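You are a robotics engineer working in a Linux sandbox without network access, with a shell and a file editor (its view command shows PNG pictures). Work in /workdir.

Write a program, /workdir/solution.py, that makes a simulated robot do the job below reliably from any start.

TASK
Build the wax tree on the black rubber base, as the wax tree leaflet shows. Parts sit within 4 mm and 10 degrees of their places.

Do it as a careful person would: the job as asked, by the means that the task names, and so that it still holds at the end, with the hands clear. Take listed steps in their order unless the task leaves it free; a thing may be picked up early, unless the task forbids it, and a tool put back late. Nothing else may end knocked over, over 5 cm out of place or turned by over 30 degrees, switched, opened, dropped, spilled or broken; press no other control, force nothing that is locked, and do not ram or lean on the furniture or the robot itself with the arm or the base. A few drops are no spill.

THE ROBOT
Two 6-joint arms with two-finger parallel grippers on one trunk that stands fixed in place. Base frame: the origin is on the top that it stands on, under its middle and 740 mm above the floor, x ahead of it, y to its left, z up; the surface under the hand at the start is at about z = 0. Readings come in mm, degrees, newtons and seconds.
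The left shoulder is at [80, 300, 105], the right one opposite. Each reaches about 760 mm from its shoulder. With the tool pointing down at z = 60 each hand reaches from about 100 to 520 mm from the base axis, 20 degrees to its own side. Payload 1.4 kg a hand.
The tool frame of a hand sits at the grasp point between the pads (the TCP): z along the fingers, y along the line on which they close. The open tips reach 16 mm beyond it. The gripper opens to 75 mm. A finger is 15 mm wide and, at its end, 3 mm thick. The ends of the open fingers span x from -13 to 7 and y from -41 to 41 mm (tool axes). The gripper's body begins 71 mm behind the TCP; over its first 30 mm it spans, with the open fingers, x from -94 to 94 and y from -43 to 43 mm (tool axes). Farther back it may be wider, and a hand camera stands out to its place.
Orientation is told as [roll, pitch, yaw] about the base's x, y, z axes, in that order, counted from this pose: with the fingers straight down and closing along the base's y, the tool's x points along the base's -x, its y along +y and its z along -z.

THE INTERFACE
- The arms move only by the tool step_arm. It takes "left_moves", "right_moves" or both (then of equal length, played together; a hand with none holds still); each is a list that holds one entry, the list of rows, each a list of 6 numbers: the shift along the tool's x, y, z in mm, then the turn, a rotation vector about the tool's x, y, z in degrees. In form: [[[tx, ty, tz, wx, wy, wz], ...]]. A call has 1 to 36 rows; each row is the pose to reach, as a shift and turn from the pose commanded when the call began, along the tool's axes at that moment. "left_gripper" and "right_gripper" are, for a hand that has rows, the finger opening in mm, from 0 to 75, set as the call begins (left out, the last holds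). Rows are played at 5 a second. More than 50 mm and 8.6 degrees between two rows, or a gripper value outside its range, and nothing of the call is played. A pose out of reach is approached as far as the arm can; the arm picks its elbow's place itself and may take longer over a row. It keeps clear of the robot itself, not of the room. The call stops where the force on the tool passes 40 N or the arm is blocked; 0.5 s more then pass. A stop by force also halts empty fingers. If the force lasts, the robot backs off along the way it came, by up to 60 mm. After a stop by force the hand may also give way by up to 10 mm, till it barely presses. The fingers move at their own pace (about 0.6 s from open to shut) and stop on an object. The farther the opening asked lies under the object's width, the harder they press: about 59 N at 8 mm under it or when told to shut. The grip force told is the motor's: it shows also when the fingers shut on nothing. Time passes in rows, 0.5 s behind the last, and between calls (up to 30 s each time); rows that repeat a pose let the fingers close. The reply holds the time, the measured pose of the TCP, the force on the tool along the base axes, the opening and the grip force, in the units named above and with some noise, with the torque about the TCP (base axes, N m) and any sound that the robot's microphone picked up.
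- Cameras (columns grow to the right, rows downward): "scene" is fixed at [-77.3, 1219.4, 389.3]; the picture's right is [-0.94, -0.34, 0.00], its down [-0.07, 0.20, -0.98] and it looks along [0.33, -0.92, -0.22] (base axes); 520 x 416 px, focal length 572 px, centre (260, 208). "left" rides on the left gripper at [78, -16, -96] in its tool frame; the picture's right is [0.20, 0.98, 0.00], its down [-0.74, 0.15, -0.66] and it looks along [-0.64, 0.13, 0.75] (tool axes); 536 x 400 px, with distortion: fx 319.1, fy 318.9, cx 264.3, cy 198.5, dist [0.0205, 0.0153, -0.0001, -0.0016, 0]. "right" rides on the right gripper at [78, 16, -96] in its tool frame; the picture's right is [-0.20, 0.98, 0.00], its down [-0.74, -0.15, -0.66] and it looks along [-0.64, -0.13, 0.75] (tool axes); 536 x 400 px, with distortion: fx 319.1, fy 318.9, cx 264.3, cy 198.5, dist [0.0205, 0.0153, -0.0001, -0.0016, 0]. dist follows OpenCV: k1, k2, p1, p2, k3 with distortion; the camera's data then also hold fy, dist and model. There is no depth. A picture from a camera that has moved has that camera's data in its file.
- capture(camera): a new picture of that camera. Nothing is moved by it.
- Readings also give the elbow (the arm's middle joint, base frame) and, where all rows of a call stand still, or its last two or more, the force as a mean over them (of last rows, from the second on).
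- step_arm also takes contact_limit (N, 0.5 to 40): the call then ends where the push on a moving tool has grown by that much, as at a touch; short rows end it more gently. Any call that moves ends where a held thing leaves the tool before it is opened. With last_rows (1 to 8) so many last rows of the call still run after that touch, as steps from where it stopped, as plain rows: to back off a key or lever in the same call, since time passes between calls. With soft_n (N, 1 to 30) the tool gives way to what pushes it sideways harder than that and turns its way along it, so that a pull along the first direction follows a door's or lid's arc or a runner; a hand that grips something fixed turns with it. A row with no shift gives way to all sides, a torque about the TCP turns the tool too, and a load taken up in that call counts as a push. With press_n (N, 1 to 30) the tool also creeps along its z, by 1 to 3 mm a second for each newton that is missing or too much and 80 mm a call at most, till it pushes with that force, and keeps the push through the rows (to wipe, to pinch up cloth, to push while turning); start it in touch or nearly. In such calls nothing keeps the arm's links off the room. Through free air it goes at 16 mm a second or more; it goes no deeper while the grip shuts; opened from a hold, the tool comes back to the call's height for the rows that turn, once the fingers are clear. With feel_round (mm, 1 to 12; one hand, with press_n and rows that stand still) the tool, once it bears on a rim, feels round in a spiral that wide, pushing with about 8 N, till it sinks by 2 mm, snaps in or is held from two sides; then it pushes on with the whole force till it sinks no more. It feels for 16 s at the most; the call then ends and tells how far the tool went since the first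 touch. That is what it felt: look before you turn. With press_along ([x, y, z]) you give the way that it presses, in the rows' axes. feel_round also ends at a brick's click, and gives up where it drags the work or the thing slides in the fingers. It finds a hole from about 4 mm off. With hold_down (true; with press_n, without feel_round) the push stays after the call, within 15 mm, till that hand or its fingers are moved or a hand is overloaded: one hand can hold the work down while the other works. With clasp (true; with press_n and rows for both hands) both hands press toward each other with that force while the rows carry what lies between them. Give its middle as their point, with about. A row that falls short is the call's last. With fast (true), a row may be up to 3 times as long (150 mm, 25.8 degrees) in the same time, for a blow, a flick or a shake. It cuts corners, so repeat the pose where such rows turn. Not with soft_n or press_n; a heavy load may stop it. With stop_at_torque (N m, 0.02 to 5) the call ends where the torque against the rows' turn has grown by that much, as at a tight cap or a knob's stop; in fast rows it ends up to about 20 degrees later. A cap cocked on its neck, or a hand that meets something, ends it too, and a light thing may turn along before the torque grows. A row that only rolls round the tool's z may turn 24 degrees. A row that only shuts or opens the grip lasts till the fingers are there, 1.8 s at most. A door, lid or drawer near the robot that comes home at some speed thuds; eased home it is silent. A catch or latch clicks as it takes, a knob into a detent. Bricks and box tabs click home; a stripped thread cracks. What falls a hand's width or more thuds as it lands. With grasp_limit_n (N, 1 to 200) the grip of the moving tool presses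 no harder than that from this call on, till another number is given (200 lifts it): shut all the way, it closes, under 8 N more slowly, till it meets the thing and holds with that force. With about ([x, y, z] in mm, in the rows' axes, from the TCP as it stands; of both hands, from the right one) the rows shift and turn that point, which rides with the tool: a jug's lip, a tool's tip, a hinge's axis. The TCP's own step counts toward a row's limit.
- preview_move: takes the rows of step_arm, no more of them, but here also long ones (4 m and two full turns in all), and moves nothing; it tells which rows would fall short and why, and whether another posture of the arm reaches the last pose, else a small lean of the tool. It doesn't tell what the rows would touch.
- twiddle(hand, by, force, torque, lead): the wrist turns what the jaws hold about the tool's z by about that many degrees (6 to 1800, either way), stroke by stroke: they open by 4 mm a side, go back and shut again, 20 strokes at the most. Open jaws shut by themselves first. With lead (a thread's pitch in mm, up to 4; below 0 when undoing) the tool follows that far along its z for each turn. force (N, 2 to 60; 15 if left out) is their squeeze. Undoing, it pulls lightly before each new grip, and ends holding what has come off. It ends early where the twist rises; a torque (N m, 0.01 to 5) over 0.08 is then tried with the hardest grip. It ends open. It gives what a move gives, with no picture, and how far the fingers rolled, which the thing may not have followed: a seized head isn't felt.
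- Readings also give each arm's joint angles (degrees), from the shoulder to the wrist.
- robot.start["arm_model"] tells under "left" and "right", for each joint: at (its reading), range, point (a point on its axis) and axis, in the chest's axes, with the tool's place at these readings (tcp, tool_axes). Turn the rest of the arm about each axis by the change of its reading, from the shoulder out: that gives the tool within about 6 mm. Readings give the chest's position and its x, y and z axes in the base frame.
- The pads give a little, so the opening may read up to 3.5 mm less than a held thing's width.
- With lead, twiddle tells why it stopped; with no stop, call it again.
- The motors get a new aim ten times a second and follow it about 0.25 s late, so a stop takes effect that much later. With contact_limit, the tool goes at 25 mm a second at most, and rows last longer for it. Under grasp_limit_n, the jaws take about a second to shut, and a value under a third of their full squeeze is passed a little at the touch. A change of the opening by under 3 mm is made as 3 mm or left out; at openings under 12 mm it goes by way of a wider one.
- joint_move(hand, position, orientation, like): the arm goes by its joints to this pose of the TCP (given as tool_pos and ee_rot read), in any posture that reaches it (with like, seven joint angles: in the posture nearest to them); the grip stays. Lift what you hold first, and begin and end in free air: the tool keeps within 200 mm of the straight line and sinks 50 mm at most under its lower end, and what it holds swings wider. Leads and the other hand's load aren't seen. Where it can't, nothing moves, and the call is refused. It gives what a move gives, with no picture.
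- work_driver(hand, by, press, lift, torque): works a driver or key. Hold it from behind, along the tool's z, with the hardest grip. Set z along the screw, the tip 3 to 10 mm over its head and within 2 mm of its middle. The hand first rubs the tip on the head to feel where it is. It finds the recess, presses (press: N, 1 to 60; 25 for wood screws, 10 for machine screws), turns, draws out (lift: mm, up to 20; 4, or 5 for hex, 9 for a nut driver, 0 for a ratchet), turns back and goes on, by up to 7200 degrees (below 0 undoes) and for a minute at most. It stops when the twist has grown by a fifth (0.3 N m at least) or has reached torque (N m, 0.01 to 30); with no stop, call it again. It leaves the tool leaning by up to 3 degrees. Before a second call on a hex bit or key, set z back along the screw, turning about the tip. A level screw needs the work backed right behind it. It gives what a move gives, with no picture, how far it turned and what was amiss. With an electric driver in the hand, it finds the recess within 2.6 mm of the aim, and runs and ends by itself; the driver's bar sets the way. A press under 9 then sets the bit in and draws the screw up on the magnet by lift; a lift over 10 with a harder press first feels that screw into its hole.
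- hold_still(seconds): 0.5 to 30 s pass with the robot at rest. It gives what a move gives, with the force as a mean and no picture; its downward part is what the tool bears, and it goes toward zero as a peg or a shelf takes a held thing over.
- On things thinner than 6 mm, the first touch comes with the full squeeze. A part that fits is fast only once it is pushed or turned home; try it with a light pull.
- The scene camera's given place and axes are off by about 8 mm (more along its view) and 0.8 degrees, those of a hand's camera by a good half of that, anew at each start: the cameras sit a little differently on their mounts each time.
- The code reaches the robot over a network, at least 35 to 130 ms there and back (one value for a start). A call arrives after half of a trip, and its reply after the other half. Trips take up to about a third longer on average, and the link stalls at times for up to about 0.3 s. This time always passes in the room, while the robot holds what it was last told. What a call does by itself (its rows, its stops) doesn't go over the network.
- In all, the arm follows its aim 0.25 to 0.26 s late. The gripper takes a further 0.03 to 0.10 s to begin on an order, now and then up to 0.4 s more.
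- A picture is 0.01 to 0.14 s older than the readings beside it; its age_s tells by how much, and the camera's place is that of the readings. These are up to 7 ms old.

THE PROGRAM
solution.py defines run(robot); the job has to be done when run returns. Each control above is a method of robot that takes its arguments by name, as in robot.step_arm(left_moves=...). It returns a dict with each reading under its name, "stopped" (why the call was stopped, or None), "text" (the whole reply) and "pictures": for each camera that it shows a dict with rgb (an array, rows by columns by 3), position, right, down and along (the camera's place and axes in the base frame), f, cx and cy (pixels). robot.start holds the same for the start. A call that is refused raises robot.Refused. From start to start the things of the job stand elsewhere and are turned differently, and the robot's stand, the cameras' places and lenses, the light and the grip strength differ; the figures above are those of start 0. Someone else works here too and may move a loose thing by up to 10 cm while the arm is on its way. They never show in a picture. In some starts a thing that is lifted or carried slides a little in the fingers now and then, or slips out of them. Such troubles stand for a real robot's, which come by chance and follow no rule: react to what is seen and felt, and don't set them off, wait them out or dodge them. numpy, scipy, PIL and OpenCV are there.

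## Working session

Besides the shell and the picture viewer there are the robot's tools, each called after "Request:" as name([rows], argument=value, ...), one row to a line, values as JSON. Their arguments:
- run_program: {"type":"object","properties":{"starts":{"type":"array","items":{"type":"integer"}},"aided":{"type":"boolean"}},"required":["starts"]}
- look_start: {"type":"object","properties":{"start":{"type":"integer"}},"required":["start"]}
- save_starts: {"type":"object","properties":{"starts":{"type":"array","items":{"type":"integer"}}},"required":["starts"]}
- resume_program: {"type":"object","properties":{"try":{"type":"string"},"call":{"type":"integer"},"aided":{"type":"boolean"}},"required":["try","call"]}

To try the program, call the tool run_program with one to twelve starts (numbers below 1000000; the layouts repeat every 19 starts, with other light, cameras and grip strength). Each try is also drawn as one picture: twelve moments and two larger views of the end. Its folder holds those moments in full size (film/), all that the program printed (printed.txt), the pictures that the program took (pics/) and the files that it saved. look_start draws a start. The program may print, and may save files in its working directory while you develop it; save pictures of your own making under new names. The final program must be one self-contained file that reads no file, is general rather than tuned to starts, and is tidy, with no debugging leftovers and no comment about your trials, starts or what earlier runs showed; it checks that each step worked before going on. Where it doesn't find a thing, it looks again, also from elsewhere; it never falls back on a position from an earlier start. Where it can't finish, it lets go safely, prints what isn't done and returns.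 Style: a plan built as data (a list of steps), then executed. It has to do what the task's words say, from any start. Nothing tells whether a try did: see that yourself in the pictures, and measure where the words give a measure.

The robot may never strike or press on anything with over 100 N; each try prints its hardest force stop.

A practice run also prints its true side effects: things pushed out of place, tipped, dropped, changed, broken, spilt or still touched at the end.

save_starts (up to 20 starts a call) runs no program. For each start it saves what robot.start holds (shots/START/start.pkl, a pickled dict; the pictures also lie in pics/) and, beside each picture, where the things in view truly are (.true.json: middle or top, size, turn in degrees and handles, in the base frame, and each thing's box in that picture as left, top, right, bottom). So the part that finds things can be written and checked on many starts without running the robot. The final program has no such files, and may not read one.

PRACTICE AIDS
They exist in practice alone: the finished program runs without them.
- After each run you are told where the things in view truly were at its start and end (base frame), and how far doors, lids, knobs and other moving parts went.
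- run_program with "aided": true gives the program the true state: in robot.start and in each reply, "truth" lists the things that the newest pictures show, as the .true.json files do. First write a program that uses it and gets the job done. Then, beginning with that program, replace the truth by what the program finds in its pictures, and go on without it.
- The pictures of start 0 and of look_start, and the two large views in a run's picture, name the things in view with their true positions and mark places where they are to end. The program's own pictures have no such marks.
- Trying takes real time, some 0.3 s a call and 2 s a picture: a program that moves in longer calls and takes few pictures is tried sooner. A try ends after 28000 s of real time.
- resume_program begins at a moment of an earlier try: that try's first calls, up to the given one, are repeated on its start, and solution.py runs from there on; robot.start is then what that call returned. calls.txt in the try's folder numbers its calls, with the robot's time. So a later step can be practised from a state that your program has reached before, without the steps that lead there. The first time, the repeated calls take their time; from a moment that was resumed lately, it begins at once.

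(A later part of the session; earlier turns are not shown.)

View /workdir/v/a.png

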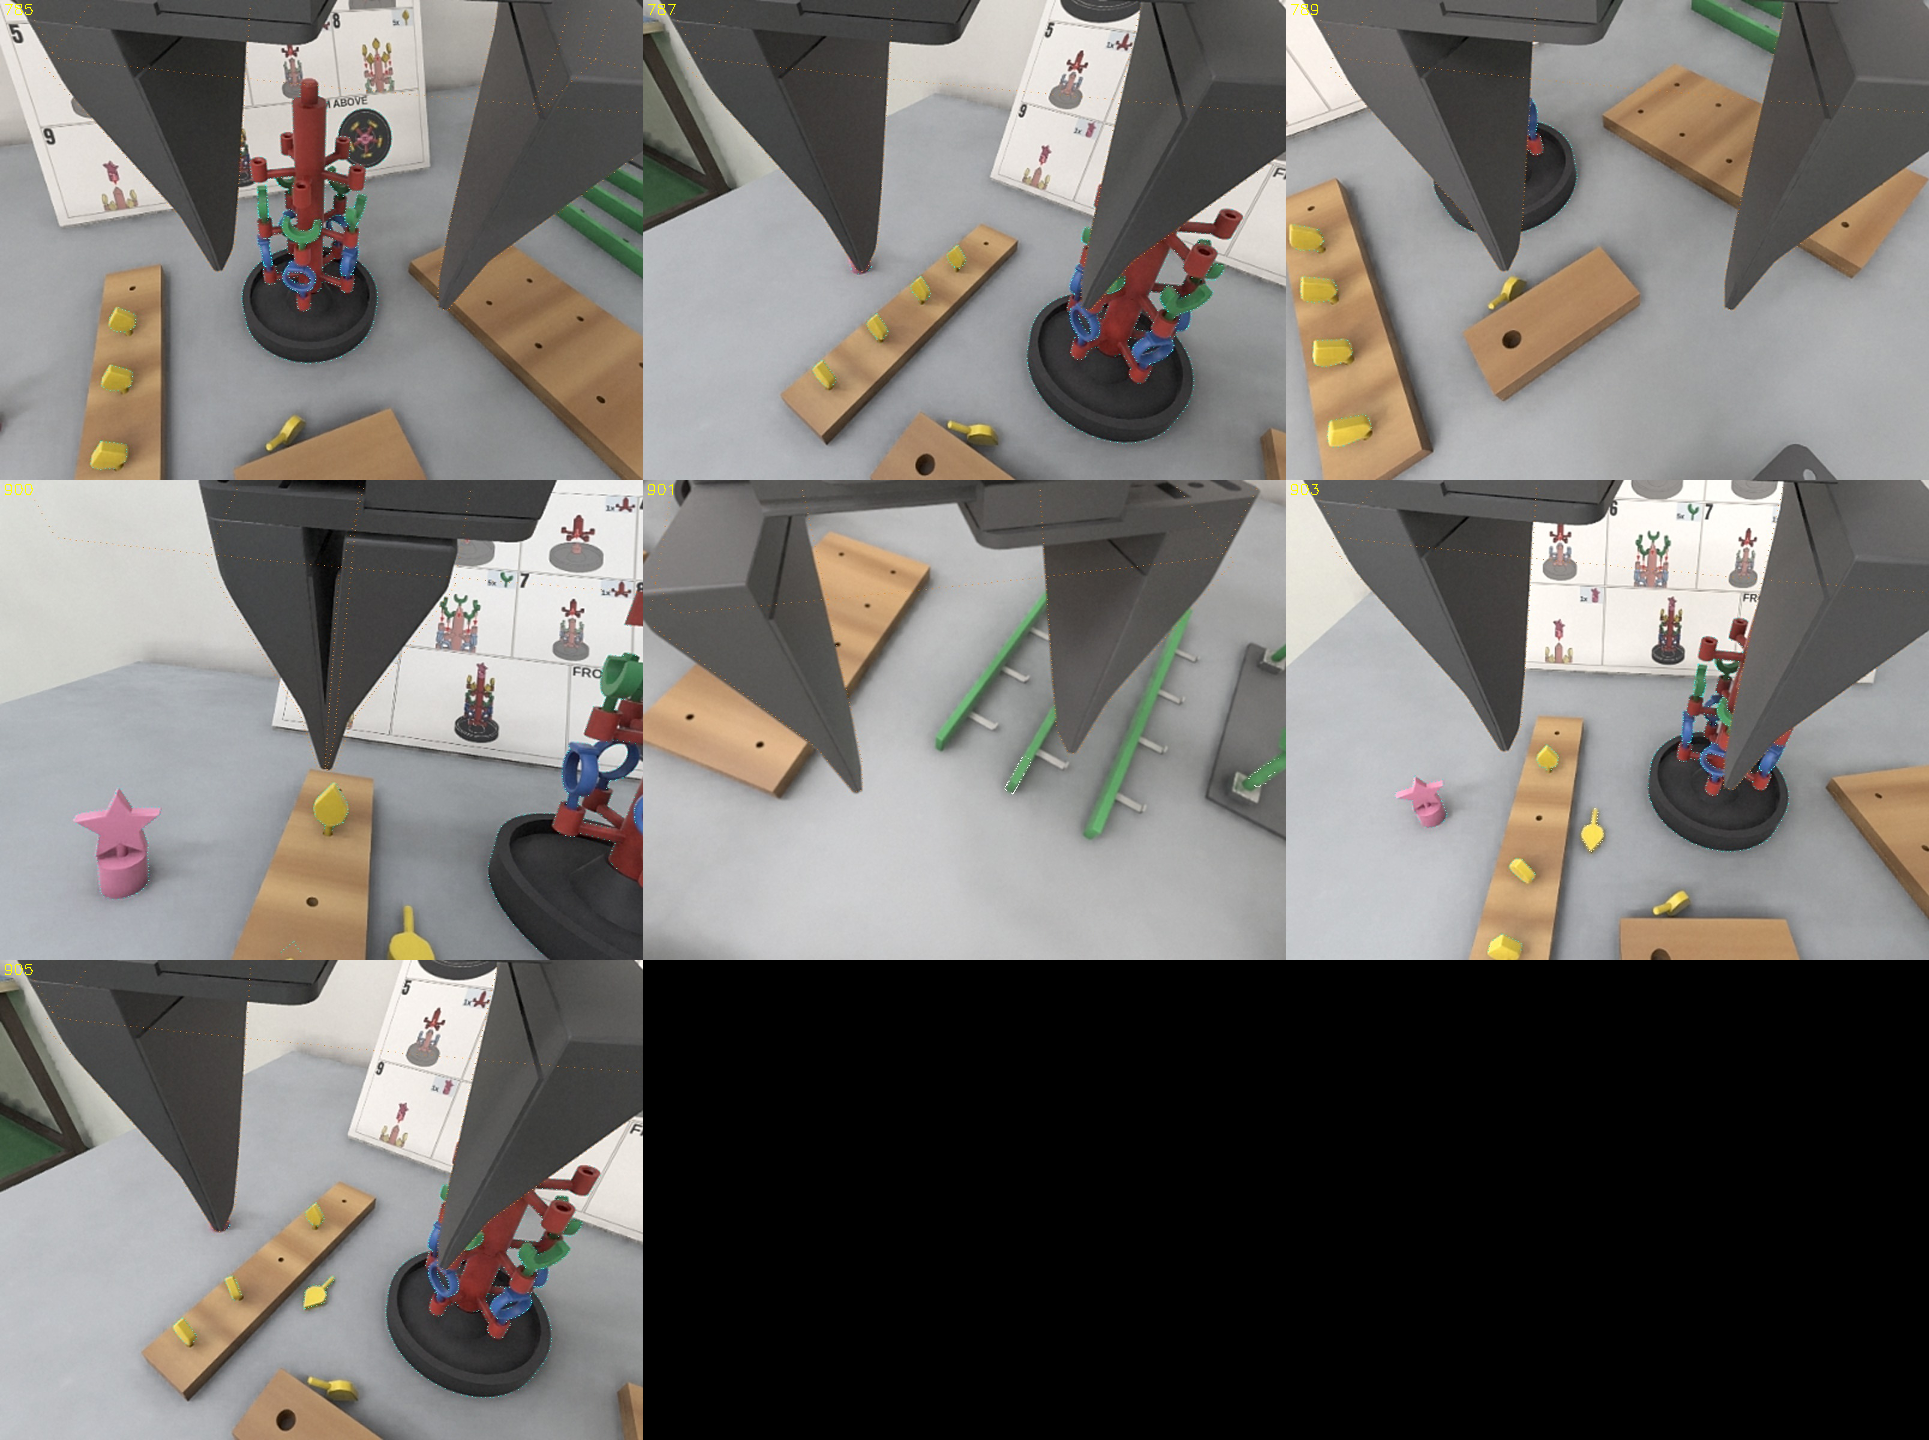

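```bash
cd /workdir && wc -l src/*.py dev/wax.py && ls dev && cat src/a_geometry.py src/b_shapes.py
```

```text
   104 src/a_geometry.py
   168 src/b_shapes.py
   104 src/c_kinematics.py
   149 src/d_belief.py
   187 src/e_picture.py
   159 src/f_arm.py
   310 src/g_world.py
   222 src/h_pilot.py
   350 src/i_skills.py
   199 src/j_plan.py
  1970 dev/wax.py
  3922 total
__pycache__
build.sh
cmp.py
cov.py
data.py
devsol.py
e1.py
e22.py
e22b.py
e22c.py
e22d.py
e23.py
ed.py
ev.py
fresh.py
hp.sh
ih.py
ins.py
judge.py
lfind.py
lfit.py
lg.sh
lost.py
mv.py
nz.py
part.sh
rel.py
resume.py
sh.py
sum.sh
sv.py
t.py
t1.py
t2.py
t3.py
t4.py
t5.py
tip.py
tr.py
tt.py
util.py
vis.py
wax.py
"""Builds the wax tree on the rubber base.

The arms are soft and their readings are off by degrees, so all is done by eye: the outlines of the parts are fitted in
the hand cameras' pictures, one Kalman filter holds the parts' poses and the arms' errors, and a hand is nudged until the
part that it holds is seen to be in place. Lengths are in mm, angles in degrees.
"""
import itertools
from collections import Counter, namedtuple
from contextlib import suppress

import cv2
import numpy as np
from scipy.linalg import block_diag
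from scipy.sparse.csgraph import dijkstra
from scipy.spatial import ConvexHull
from scipy.spatial.distance import cdist
from scipy.spatial.transform import Rotation


class Trouble(Exception):
    """A step did not work out."""


# ---------------------------------------------------------------- geometry

X, Y, Z = np.eye(3)
RAD = np.pi / 180
norm, inv = np.linalg.norm, np.linalg.inv


def unit(v):
    return v / np.maximum(norm(v, axis=-1, keepdims=True), 1e-9)


def wrap(angle, period=360):
    return (angle + period / 2) % period - period / 2


def heading(v):
    return np.arctan2(v[..., 1], v[..., 0]) / RAD


def shift(v):
    T = np.eye(4)
    T[:3, 3] = v
    return T


def turn(v):
    """The pose for a rotation vector, or a stack of poses for many."""
    v = np.asarray(v, float) * RAD
    T = np.zeros(v.shape[:-1] + (4, 4))
    T[..., :3, :3], T[..., 3, 3] = cv2.Rodrigues(v)[0] if v.ndim == 1 else Rotation.from_rotvec(v).as_matrix(), 1
    return T


def motion(six):
    """The pose for a shift and a rotation vector."""
    T = turn(six[3:])
    T[:3, 3] = six[:3]
    return T


def six_of(T):
    return np.concatenate([T[..., :3, 3], Rotation.from_matrix(T[..., :3, :3]).as_rotvec() / RAD], axis=-1)


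def carry(T, points):
    """Points moved by a pose, or by each pose of a stack."""
    if T.ndim == 2:
        return points @ T[:3, :3].T + T[:3, 3]
    return points @ T[:, :3, :3].transpose(0, 2, 1) + T[:, None, :3, 3]


def adjoint(T):
    """Takes a small motion told in the frame T into the frame that T is told in."""
    R, (x, y, z) = T[:3, :3], T[:3, 3]
    A = np.zeros((6, 6))
    A[:3, :3] = A[3:, 3:] = R
    A[:3, 3:] = np.array([[0, -z, y], [z, 0, -x], [-y, x, 0]]) @ R * RAD
    return A


def lean(T):
    """Angle between a pose's z and the z of its frame."""
    return np.arccos(np.clip(T[..., 2, 2], -1, 1)) / RAD


def variance(sigmas):
    return np.diag(np.square(sigmas, dtype=float))


def shift_variance(way):
    return np.pad(np.outer(way, way), (0, 3))


def level_variance(T, sigmas):
    """The covariance in the axes of T for deviations that are told along the table's axes."""
    back = block_diag(T[:3, :3].T, T[:3, :3].T)
    return back @ variance(sigmas) @ back.T


def grid(*axes):
    return np.array(list(itertools.product(*axes)), float)
# ---------------------------------------------------------------- solids

class Shape:
    """A solid made of convex pieces, each given by its corners."""

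    def __init__(self, pieces):
        self.points = np.vstack(pieces)
        bounds = np.cumsum([0] + [len(piece) for piece in pieces])
        self.pieces = [slice(a, b) for a, b in zip(bounds, bounds[1:])]
        planes, ends, sides = [], [], []
        for piece in self.pieces:
            hull = ConvexHull(self.points[piece])
            normals = hull.equations[:, :3]
            face, other = np.repeat(np.arange(len(normals)), 3), hull.neighbors.ravel()
            crease = (face < other) & ((normals[face] * normals[other]).sum(1) < 1 - 1e-7)
            ends.append(hull.simplices[:, [[1, 2], [0, 2], [0, 1]]].reshape(-1, 2)[crease] + piece.start)
            sides.append(np.stack([normals[face[crease]], normals[other[crease]]], 1))
            planes.append(np.unique(hull.equations.round(5), axis=0))
        self.ends, self.sides = np.vstack(ends), np.vstack(sides)
        self.planes = np.vstack(planes).astype(np.float32)
        self.first_planes = np.cumsum([0] + [len(p) for p in planes[:-1]])
        self.middle = (self.points.min(0) + self.points.max(0)) / 2
        self.radius = norm(self.points - self.middle, axis=1).max()

    def hit(self, eye, rays):
        """How far each ray goes from the eye till it meets the solid."""
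        reach = np.full(len(rays), np.inf)
        to = self.middle - eye
        near = to @ to - (rays @ to) ** 2 < self.radius ** 2
        if near.any():
            rate = self.planes[:, :3] @ rays[near].T.astype(np.float32)
            rate[rate == 0] = 1e-9
            t = -(self.planes @ np.r_[eye, 1]).astype(np.float32)[:, None] / rate
            enter = np.maximum.reduceat(np.where(rate < 0, t, 0), self.first_planes)
            leave = np.minimum.reduceat(np.where(rate > 0, t, np.inf), self.first_planes)
            reach[near] = np.where(enter < leave, enter, np.inf).min(0)
        return reach

    def outline(self, eye, step):
        """Points on the pieces' outlines, `step` radians apart as the eye sees them, and their outward normals."""
        a, b = self.points[self.ends[:, 0]], self.points[self.ends[:, 1]]
        on = (self.sides * (a - eye)[:, None]).sum(2).prod(1) < 0
        a, b = a[on], b[on]
        across = np.cross(unit(a - eye), unit(b - eye))
        outward = unit(across) * np.sign((across * self.sides[on].sum(1)).sum(1))[:, None]
        length = norm(across, axis=1)
        total = np.cumsum(length)
        at = np.arange(step / 2, length.sum() - 1e-9, step)
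        i = np.searchsorted(total, at)
        share = ((total[i] - at) / length[i])[:, None]
        return a[i] * share + b[i] * (1 - share), outward[i]

    def wire(self, step):
        """Points along all edges, no farther apart than a step."""
        points = [np.linspace(a, b, 2 + int(norm(a - b) / step)) for a, b in self.points[self.ends]]
        return np.unique(np.vstack(points).round(3), axis=0)

    def distance(self, points):
        """A lower bound of each point's distance from the solid."""
        beyond = self.planes[:, :3] @ points.T.astype(np.float32) + self.planes[:, 3:]
        return np.min([piece.max(0) for piece in np.split(beyond, self.first_planes[1:])], axis=0)


def lathe(profile, sides=20):
    angles = np.arange(sides) * 2 * np.pi / sides
    widen = 1 + (np.pi / sides) ** 2 / 6
    return np.array([[widen * r * np.cos(a), widen * r * np.sin(a), z] for r, z in profile for a in angles])


def slab(polygon, half):
    return np.array([[x, y, z] for x, z in polygon for y in (-half, half)])


def bevelled(outer, inner, half, bevel):
    return np.vstack([slab(outer, half - bevel), slab(inner, half)])


def arc(radius, height, angles):
    return np.c_[radius * np.sin(np.radians(angles)), height - radius * np.cos(np.radians(angles))]


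def band(outer, inner, half, bevel):
    inset = unit(outer - inner) * bevel
    pairs = [slice(i, i + 2) for i in range(len(outer) - 1)]
    return [bevelled(np.r_[outer[p], inner[p]], np.r_[(outer - inset)[p], (inner + inset)[p]], half, bevel) for p in pairs]


# ---------------------------------------------------------------- the kit
# A part's frame has its origin at the part's lower end and its z upward along the tree; flat parts lie in its x-z plane.

Kind = namedtuple('Kind', 'colour shape balls period foot lying grips depth')
Grip = namedtuple('Grip', 'height width headings cost')
Kind.__doc__ = """balls: spheres that wrap it; period: the turn after which it looks the same (0: round); foot: its height
where it is kept; lying: its tilts and rolls when it has fallen over; depth: how far it slides into or onto its seat."""

SPOKES = [turn(72 * k * Z) for k in range(5)]
CUP_CIRCLE = 31
ALL_ROUND = range(0, 360, 10)
SHEET = shift(44.5 * Z) @ turn(-60 * Y)  # the leaflet is told by the black disc in its lower right corner
SHEET_CORNERS = carry(SHEET, np.array([(-51, -85, 0), (251, -85, 0), (251, 335, 0), (-51, 335, 0)]))
LEAFLET = Shape([np.r_[SHEET_CORNERS, grid([168], (-85, 335), [0])]])


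def peg(top):
    return lathe([(5, top - 12), (5, top - 1.5), (3.7, top)])


def stem(top):
    return lathe([(1.5, 0), (2.05, 0.7), (2.05, top)], 12)


def wheel_pieces():
    cup = lathe([(5, 0), (5, 12.4)], 16) + CUP_CIRCLE * Y
    spoke = carry(turn(-90 * X), lathe([(2.75, 7), (2.75, 28)], 12)) + 3 * Z
    return [lathe([(9.5, 0), (9.5, 46)], 28), peg(57)] + [carry(T, piece) for T in SPOKES for piece in (cup, spoke)]


def ring_pieces():
    angles = np.linspace(0, 360, 21)
    head = bevelled(grid((-5.56, 5.56), (34.94, 37.56)), grid((-5.15, 5.15), (35.35, 37.15)), 4.18, 0.41)
    return [stem(15.8), head] + band(arc(11.05, 25.84, angles), arc(8.73, 25.84, angles), 3.02, 0.69)


def crescent_pieces():
    span = np.linspace(-1, 1, 13)
    return [stem(15.7)] + band(arc(11.51, 26.2, 110.9 * span), arc(7.49, 27.56, 102.5 * span), 2.91, 0.31)


def drop_pieces():
    side = [(6.79, 18.4), (8.6, 24.52), (7.15, 27.83)]
    polygon = np.array([(0, 14.17), (0, 37.74)] + side + [(-x, z) for x, z in side])
    return [stem(16.2), bevelled(polygon, polygon - 0.5 * unit(polygon - [0, 24]), 2.93, 0.5)]


def star_pieces():
    rays = [slab(np.r_[arc(16.6, 30.1, [a]), arc(7.5, 30.1, [a - 36, a + 36, a + 180])], 2.9) for a in range(180, 540, 72)]
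    return [lathe([(9.5, 0), (9.5, 15.2)], 28), lathe([(4, 14), (4, 30)], 12)] + rays


def mirrored(balls):
    return np.array([(side * x, 0, z, radius) for x, z, radius in balls for side in ((-1, 1) if x else (0,))], float)


def pattern(colour, pieces, balls, face_height, widest_height, width):
    grips = [Grip(face_height, 6, (0, 180), 0), Grip(widest_height, width, (90, 270), 8)]
    return Kind(colour, Shape(pieces), mirrored(balls + [(0, 3, 3), (0, 10, 4)]), 180, 5, [(90, 0), (71, 90)], grips, 9)


KINDS = {
    'base': Kind('black', Shape([lathe([(55.2, 0), (55.2, 18)], 64), lathe([(14, 17), (9, 26)])]),
                 np.array([(0, 0, 15, 12)] + [(x, y, 7, 13) for x, y in arc(45, 0, range(0, 360, 24))]), 0, 0, [], [], 0),
    'leaflet': Kind('black', Shape([carry(SHEET, lathe([(34.5, 0), (34.5, 0.1)], 48))]),
                    np.c_[np.vstack(np.linspace(SHEET_CORNERS[:3], SHEET_CORNERS[1:], 9)), [8] * 27], 360, 0, [], [], 0),
    'button': Kind('red', Shape([lathe([(3.8, 0), (4.95, 1.4), (4.95, 19)]), lathe([(9.5, 18), (9.5, 30)], 28), peg(41)]),
                   mirrored([(0, 6, 6.5), (0, 24, 11), (0, 36, 6)]), 0, 0, [(90, 0)],
                   [Grip(25, 19, ALL_ROUND, 0), Grip(32, 19, ALL_ROUND, 8)], 18),
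    'wheel': Kind('red', Shape(wheel_pieces()),
                  np.array([(0, 0, z, 10.5) for z in (9, 19, 29, 40)] + [(0, 0, 52, 6)]
                           + [(*carry(T, CUP_CIRCLE * Y + 6 * Z), 7.5) for T in SPOKES]), 72, 0, [(120, 0)],
                  [Grip(34, 19, ALL_ROUND, 0), Grip(44, 19, ALL_ROUND, 5)], 11),
    'star': Kind('pink', Shape(star_pieces()), mirrored([(0, 8, 11), (6, 22, 7), (9, 33, 7), (0, 41, 6)]), 180, 0,
                 [(90, 0), (97, 35), (97, -35)],
                 [Grip(29, 7, (0, 180), 0), Grip(9, 19, (-22, 22, 158, 202), 8), Grip(33, 30, (90, 270), 20)], 11),
    'ring': pattern('blue', ring_pieces(), [(5.5, 21, 6), (5.5, 32, 6)], 28, 25.8, 22),
    'crescent': pattern('green', crescent_pieces(), [(8, 26, 5), (4, 19, 5)], 21.5, 26, 23),
    'drop': pattern('yellow', drop_pieces(), [(4, 23, 5.5), (0, 32, 5.5)], 25, 24.5, 17),
}
BOARD = Shape([grid((-15, 15), (-15, 15), (0, 15.5))])  # the bit of its board round a pattern's stem
```

```bash
cd /workdir && cat src/c_kinematics.py src/d_belief.py
```

```text
# ---------------------------------------------------------------- the arms' build
# Joints, from the foot out: swing, shoulder, elbow, wrist pitch, wrist side, roll.

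FEET = {'left': (60, 300, 0), 'right': (60, -300, 0)}
LOWEST, HIGHEST = np.array([-145, -85, 25, -88, -88, -118]), np.array([145, 115, 173, 88, 88, 118])
STIFFNESS = np.array([80, 80, 80, 10, 10, 10]) * RAD  # N m for a degree
SWING, SHOULDER = np.eye(6)[:2]
FINGERS_DOWN = np.diag([-1.0, 1, -1, 1])
PINCH = np.array([-1, 0, 9])  # the point between the pads that holds a part


def finger(side):
    """A finger with its pad at y = 0, from sections of (front z, back x, back z, inner and outer y at front and back)."""
    sections = [(14.79, -5.99, 14.79, -0.36, 2.92, -0.36, 3.07), (-11.83, -30.14, -11.83, 0.91, 7.63, 0.91, 7.36),
                (-52.33, -82.61, -69.66, 2.84, 24.46, 3.67, 32.03), (-55, -80, -60, 2.97, 25.4, 3.2, 12)]
    corners = [[(6.4, a, z), (6.4, b, z), (x, c, back), (x, d, back)] for z, x, back, a, b, c, d in sections]
    return Shape([np.array(a + b) * [1, side, 1] for a, b in zip(corners, corners[1:])])


FINGERS = {side: finger(side) for side in (-1, 1)}
PALM = Shape([slab([(9, -58), (-94, -69), (-94, -100), (9, -100)], 56)])
HAND = Shape([PALM.points, grid((60, 104), (-30, 30), (-84, -122)), grid((-120, 0), (-40, 40), (-100, -200))])
SELF_BALLS = np.array([(x, side * y, z, r) for side in (-1, 1)  # the robot keeps these off the axes of its own links
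                       for x, y, z, r in [(84, 14, -115, 53), (-14, 45, -77, 62), (-4, 44, -6, 46)]])


def forward(joints):
    """The tool's pose in the frame of the foot, and the places of shoulder, elbow and the two wrist joints."""
    swing, shoulder, elbow, pitch, side, roll = np.moveaxis(np.radians(joints), -1, 0)[..., None]
    out, across = np.cos(swing) * X + np.sin(swing) * Y, np.cos(swing) * Y - np.sin(swing) * X

    def way(angle):
        return np.sin(angle) * out + np.cos(angle) * Z

    wrist, level = way(shoulder + elbow + pitch), way(shoulder + elbow + pitch + np.pi / 2)
    links = [105.05 * Z + 20 * out, 264 * way(shoulder), 252.24 * way(shoulder + elbow - 13.76 * RAD), 74 * wrist]
    knots = np.cumsum(np.stack(links, -2), -2)
    z, sideways = np.cos(side) * wrist + np.sin(side) * across, np.cos(side) * across - np.sin(side) * wrist
    x, y = np.cos(roll) * level + np.sin(roll) * sideways, np.cos(roll) * sideways - np.sin(roll) * level
    T = np.zeros(x.shape[:-1] + (4, 4))
    T[..., :3, :] = np.stack([x, y, z, knots[..., 3, :] + 44 * x + 166.3 * z], -1)
    T[..., 3, 3] = 1
    return T, knots


def inverse(T):
    """The joints for tool poses in the frame of the foot; for a pose too far away the elbow is outside its range."""
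    x, z = T[..., :3, 0], T[..., :3, 2]
    centre = T[..., :3, 3] - 44 * x - 166.3 * z - 105.05 * Z
    out = unit(centre * [1, 1, 0])
    across = np.cross(Z, out)
    slope = np.arctan2((z * out).sum(-1), z[..., 2]) % (2 * np.pi)
    level = np.cos(slope)[..., None] * out - np.sin(slope)[..., None] * Z
    roll = np.arctan2((x * np.cross(z, level)).sum(-1), (x * level).sum(-1))
    far, high = (centre * out).sum(-1) - 74 * np.sin(slope) - 20, centre[..., 2] - 74 * np.cos(slope)
    cosine = (far ** 2 + high ** 2 - 264 ** 2 - 252.24 ** 2) / (2 * 264 * 252.24)
    bend = np.arccos(np.clip(cosine, -1, 1))
    shoulder = np.arctan2(far, high) - np.arctan2(252.24 * np.sin(bend), 264 + 252.24 * cosine)
    elbow = bend + 13.76 * RAD
    side = np.arcsin(np.clip((z * across).sum(-1), -1, 1))
    return np.stack([heading(out) * RAD, shoulder, elbow, slope - shoulder - elbow, side, roll], -1) / RAD


def leeway(joints):
    """About how many degrees are left till a joint's range ends or the hand meets its own arm."""
    T, knots = forward(joints)
    balls = np.einsum('...ij,kj->...ki', T[..., :3, :3], SELF_BALLS[:, :3]) + T[..., None, :3, 3] - knots[..., :1, :]
    left = np.minimum(joints - LOWEST, HIGHEST - joints).min(-1)
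    for link, girth in (knots[..., 1:2, :] - knots[..., :1, :], 0), (-knots[..., :1, :], 11):
        along = np.clip((balls * link).sum(-1) / (link * link).sum(-1), 0, 1)[..., None]
        left = np.minimum(left, (norm(balls - along * link, axis=-1) - SELF_BALLS[:, 3] - girth).min(-1) / 3)
    return left


def jacobian(joints):
    """The tool's motion in its own axes for a degree of each joint."""
    T = forward(joints + 0.01 * np.eye(7, 6, -1))[0]
    return six_of(inv(T[0]) @ T[1:]).T / 0.01


def weight_torque(joints):
    T, knots = forward(joints + 0.01 * np.eye(7, 6, -1))
    energy = 9.81e-3 * (knots[..., 2] @ [0.7, 1.2, 0.725, 0.625] + 0.75 * T[:, 2] @ [-40, 0, -95, 1])
    return (energy[1:] - energy[0]) / (0.01 * RAD)


def friction(joints):
    """By how many degrees each joint trails its aim, as it turns backward and as it turns forward."""
    load = weight_torque(joints) / STIFFNESS
    return np.array([0.45, 0.48, 0.5, 0.78, 0.66, 0.78]) + 0.15 * np.abs(load) + np.outer([-0.025, 0.025], load)


def raised(joints, height):
    """The joints that have the pads higher up; the hand tips as far as it must to get there."""
    pinch = forward(joints)[0] @ shift(PINCH)
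    across = carry(turn(joints[0] * Z), Y) @ pinch[:3, :3]
    tips = np.arange(-30, 31, 2)
    options = inverse(shift(height * Z) @ pinch @ turn(np.outer(tips, across)) @ shift(-PINCH))
    return options[np.argmax(np.minimum(leeway(options), 3) - np.abs(tips) / 100)]


def grasp_pose(height, yaw, tilt):
    """The tool's pose when it pinches an upright axis at a height; a positive tilt lowers the camera."""
    return shift(height * Z) @ turn(np.multiply.outer(yaw, Z)) @ turn(np.multiply.outer(tilt, -Y)) @ FINGERS_DOWN @ shift(-PINCH)
# ---------------------------------------------------------------- what is believed

class Belief:
    """An extended Kalman filter; each frame owns some rows of its covariance."""

    def __init__(self):
        self.frames = []
        self.spread = np.zeros((0, 0))

    def add(self, frame, spread):
        frame.rows = len(self.spread) + np.arange(len(spread))
        self.frames.append(frame)
        self.spread = block_diag(self.spread, spread)

    def remove(self, frame):
        self.frames.remove(frame)
        self.spread = np.delete(np.delete(self.spread, frame.rows, 0), frame.rows, 1)
        for other in self.frames:
            if other.rows[0] > frame.rows[0]:
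                other.rows = other.rows - len(frame.rows)

    def measure(self, sensitivity, surprise, noise):
        shared = sensitivity @ self.spread
        gain = np.linalg.solve(shared @ sensitivity.T + noise, shared).T
        self.spread -= gain @ shared
        self.spread = (self.spread + self.spread.T) / 2
        step = gain @ surprise
        for frame in self.frames:
            frame.correct(step[frame.rows])


class Frame:
    """An uncertain pose that rides on another frame, or on the table if it has no parent."""

    def __init__(self, belief, parent, pose, spread):
        self.belief, self.parent, self.pose = belief, parent, pose
        self.effect = np.eye(6)
        belief.add(self, spread)

    def correct(self, step):
        self.pose = self.pose @ motion(step)

    def place(self):
        return self.parent.place() @ self.pose if self.parent else self.pose

    def sensitivity(self):
        """How this frame moves, in its own axes, with each unknown of the filter."""
        if self.parent:
            rates = adjoint(inv(self.pose)) @ self.parent.sensitivity()
        else:
            rates = np.zeros((6, len(self.belief.spread)))
        rates[:, self.rows] += self.effect
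        return rates

    def seen_from(self, other):
        """This frame's pose in another one, and that pose's sensitivity."""
        if other is None:
            return self.place(), self.sensitivity()
        pose = inv(other.place()) @ self.place()
        return pose, self.sensitivity() - adjoint(inv(pose)) @ other.sensitivity()

    def loosen(self, spread):
        self.belief.spread[np.ix_(self.rows, self.rows)] += spread

    def attach(self, parent):
        self.pose, rates = self.seen_from(parent)
        self.parent = parent
        spread = self.belief.spread
        spread[self.rows] = rates @ spread
        spread[:, self.rows] = spread @ rates.T


class Tool(Frame):
    """The tool's true pose. A joint is off by a fixed angle, by its give and its play under load, and by chance."""

    CHANCE = np.array([0.12, 0.07, 0.07, 0.09, 0.09, 0.1])

    def __init__(self, belief, foot):
        sigmas = np.r_[2, 1, 1, 2.5, 2.5, 4, [0.02] * 3, [0.05] * 3, [0.1] * 6, self.CHANCE]
        super().__init__(belief, foot, np.eye(4), variance(sigmas))
        self.errors = np.outer([0, -0.05, -0.08, 0], np.ones(6))
        self.joints, self.causes = np.zeros(6), np.ones((4, 6))

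    def offset(self):
        return (self.errors * self.causes).sum(0)

    def correct(self, step):
        self.errors += step.reshape(4, 6)
        self.pose = forward(self.joints + self.offset())[0]

    def doubt(self):
        self.loosen(variance(np.r_[[0.03] * 6, [0] * 12, self.CHANCE]))

    def follow(self, joints, aim):
        """Takes the joints' readings after a move."""
        load = weight_torque(joints) / STIFFNESS + aim - joints
        self.joints, self.causes[1], self.causes[2] = joints, load, np.tanh(load / 0.3)
        self.errors[3] = 0
        chance, spread = self.rows[18:], self.belief.spread
        spread[chance] = 0
        spread[:, chance] = 0
        self.loosen(variance(np.r_[[0.015] * 6, [0] * 12, self.CHANCE]))
        self.pose = forward(joints + self.offset())[0]
        self.effect = np.tile(jacobian(joints + self.offset()), 4) * self.causes.ravel()


class Thing(Frame):
    """A part of the kit. It lies loose, rides on a tool, or sits on another thing."""

    APART = np.cos(13 * RAD)

    def __init__(self, belief, name, pose, spread):
        super().__init__(belief, None, pose, spread)
        self.name = name
        self.sights, self.misses = [], []  # directions, well apart, in which it was seen, and has been missed since
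        self.tries = []  # the tool's poses on it in which a hand has set out to take it

    @property
    def kind(self):
        return KINDS[self.name]

    @property
    def checked(self):
        return len(self.sights) > 1

    @property
    def proven(self):
        return self.parent is not None or self.checked

    def note(self, directions, eye):
        way = unit(self.middle() - eye)
        if all(way @ before < self.APART for before in directions):
            directions.append(way)

    def stack(self):
        """This thing and those that it sits on."""
        return [self] + (self.parent.stack() if isinstance(self.parent, Thing) else [])

    def come_to_rest(self):
        """Notes that a part of the trunk, left alone, stands straight on the axis of what bears it."""
        straight, which = shift(self.pose[2, 3] * Z) @ turn(heading(self.pose[:3, 0]) * Z), [0, 1, 3, 4]
        self.belief.measure(np.eye(len(self.belief.spread))[self.rows[which]], six_of(inv(self.pose) @ straight)[which],
                            variance([0.5, 0.5, 0.7, 0.7]))

    def middle(self):
        return carry(self.place(), self.kind.shape.middle)

    def balls(self):
        return np.c_[carry(self.place(), self.kind.balls[:, :3]), self.kind.balls[:, 3]]
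```

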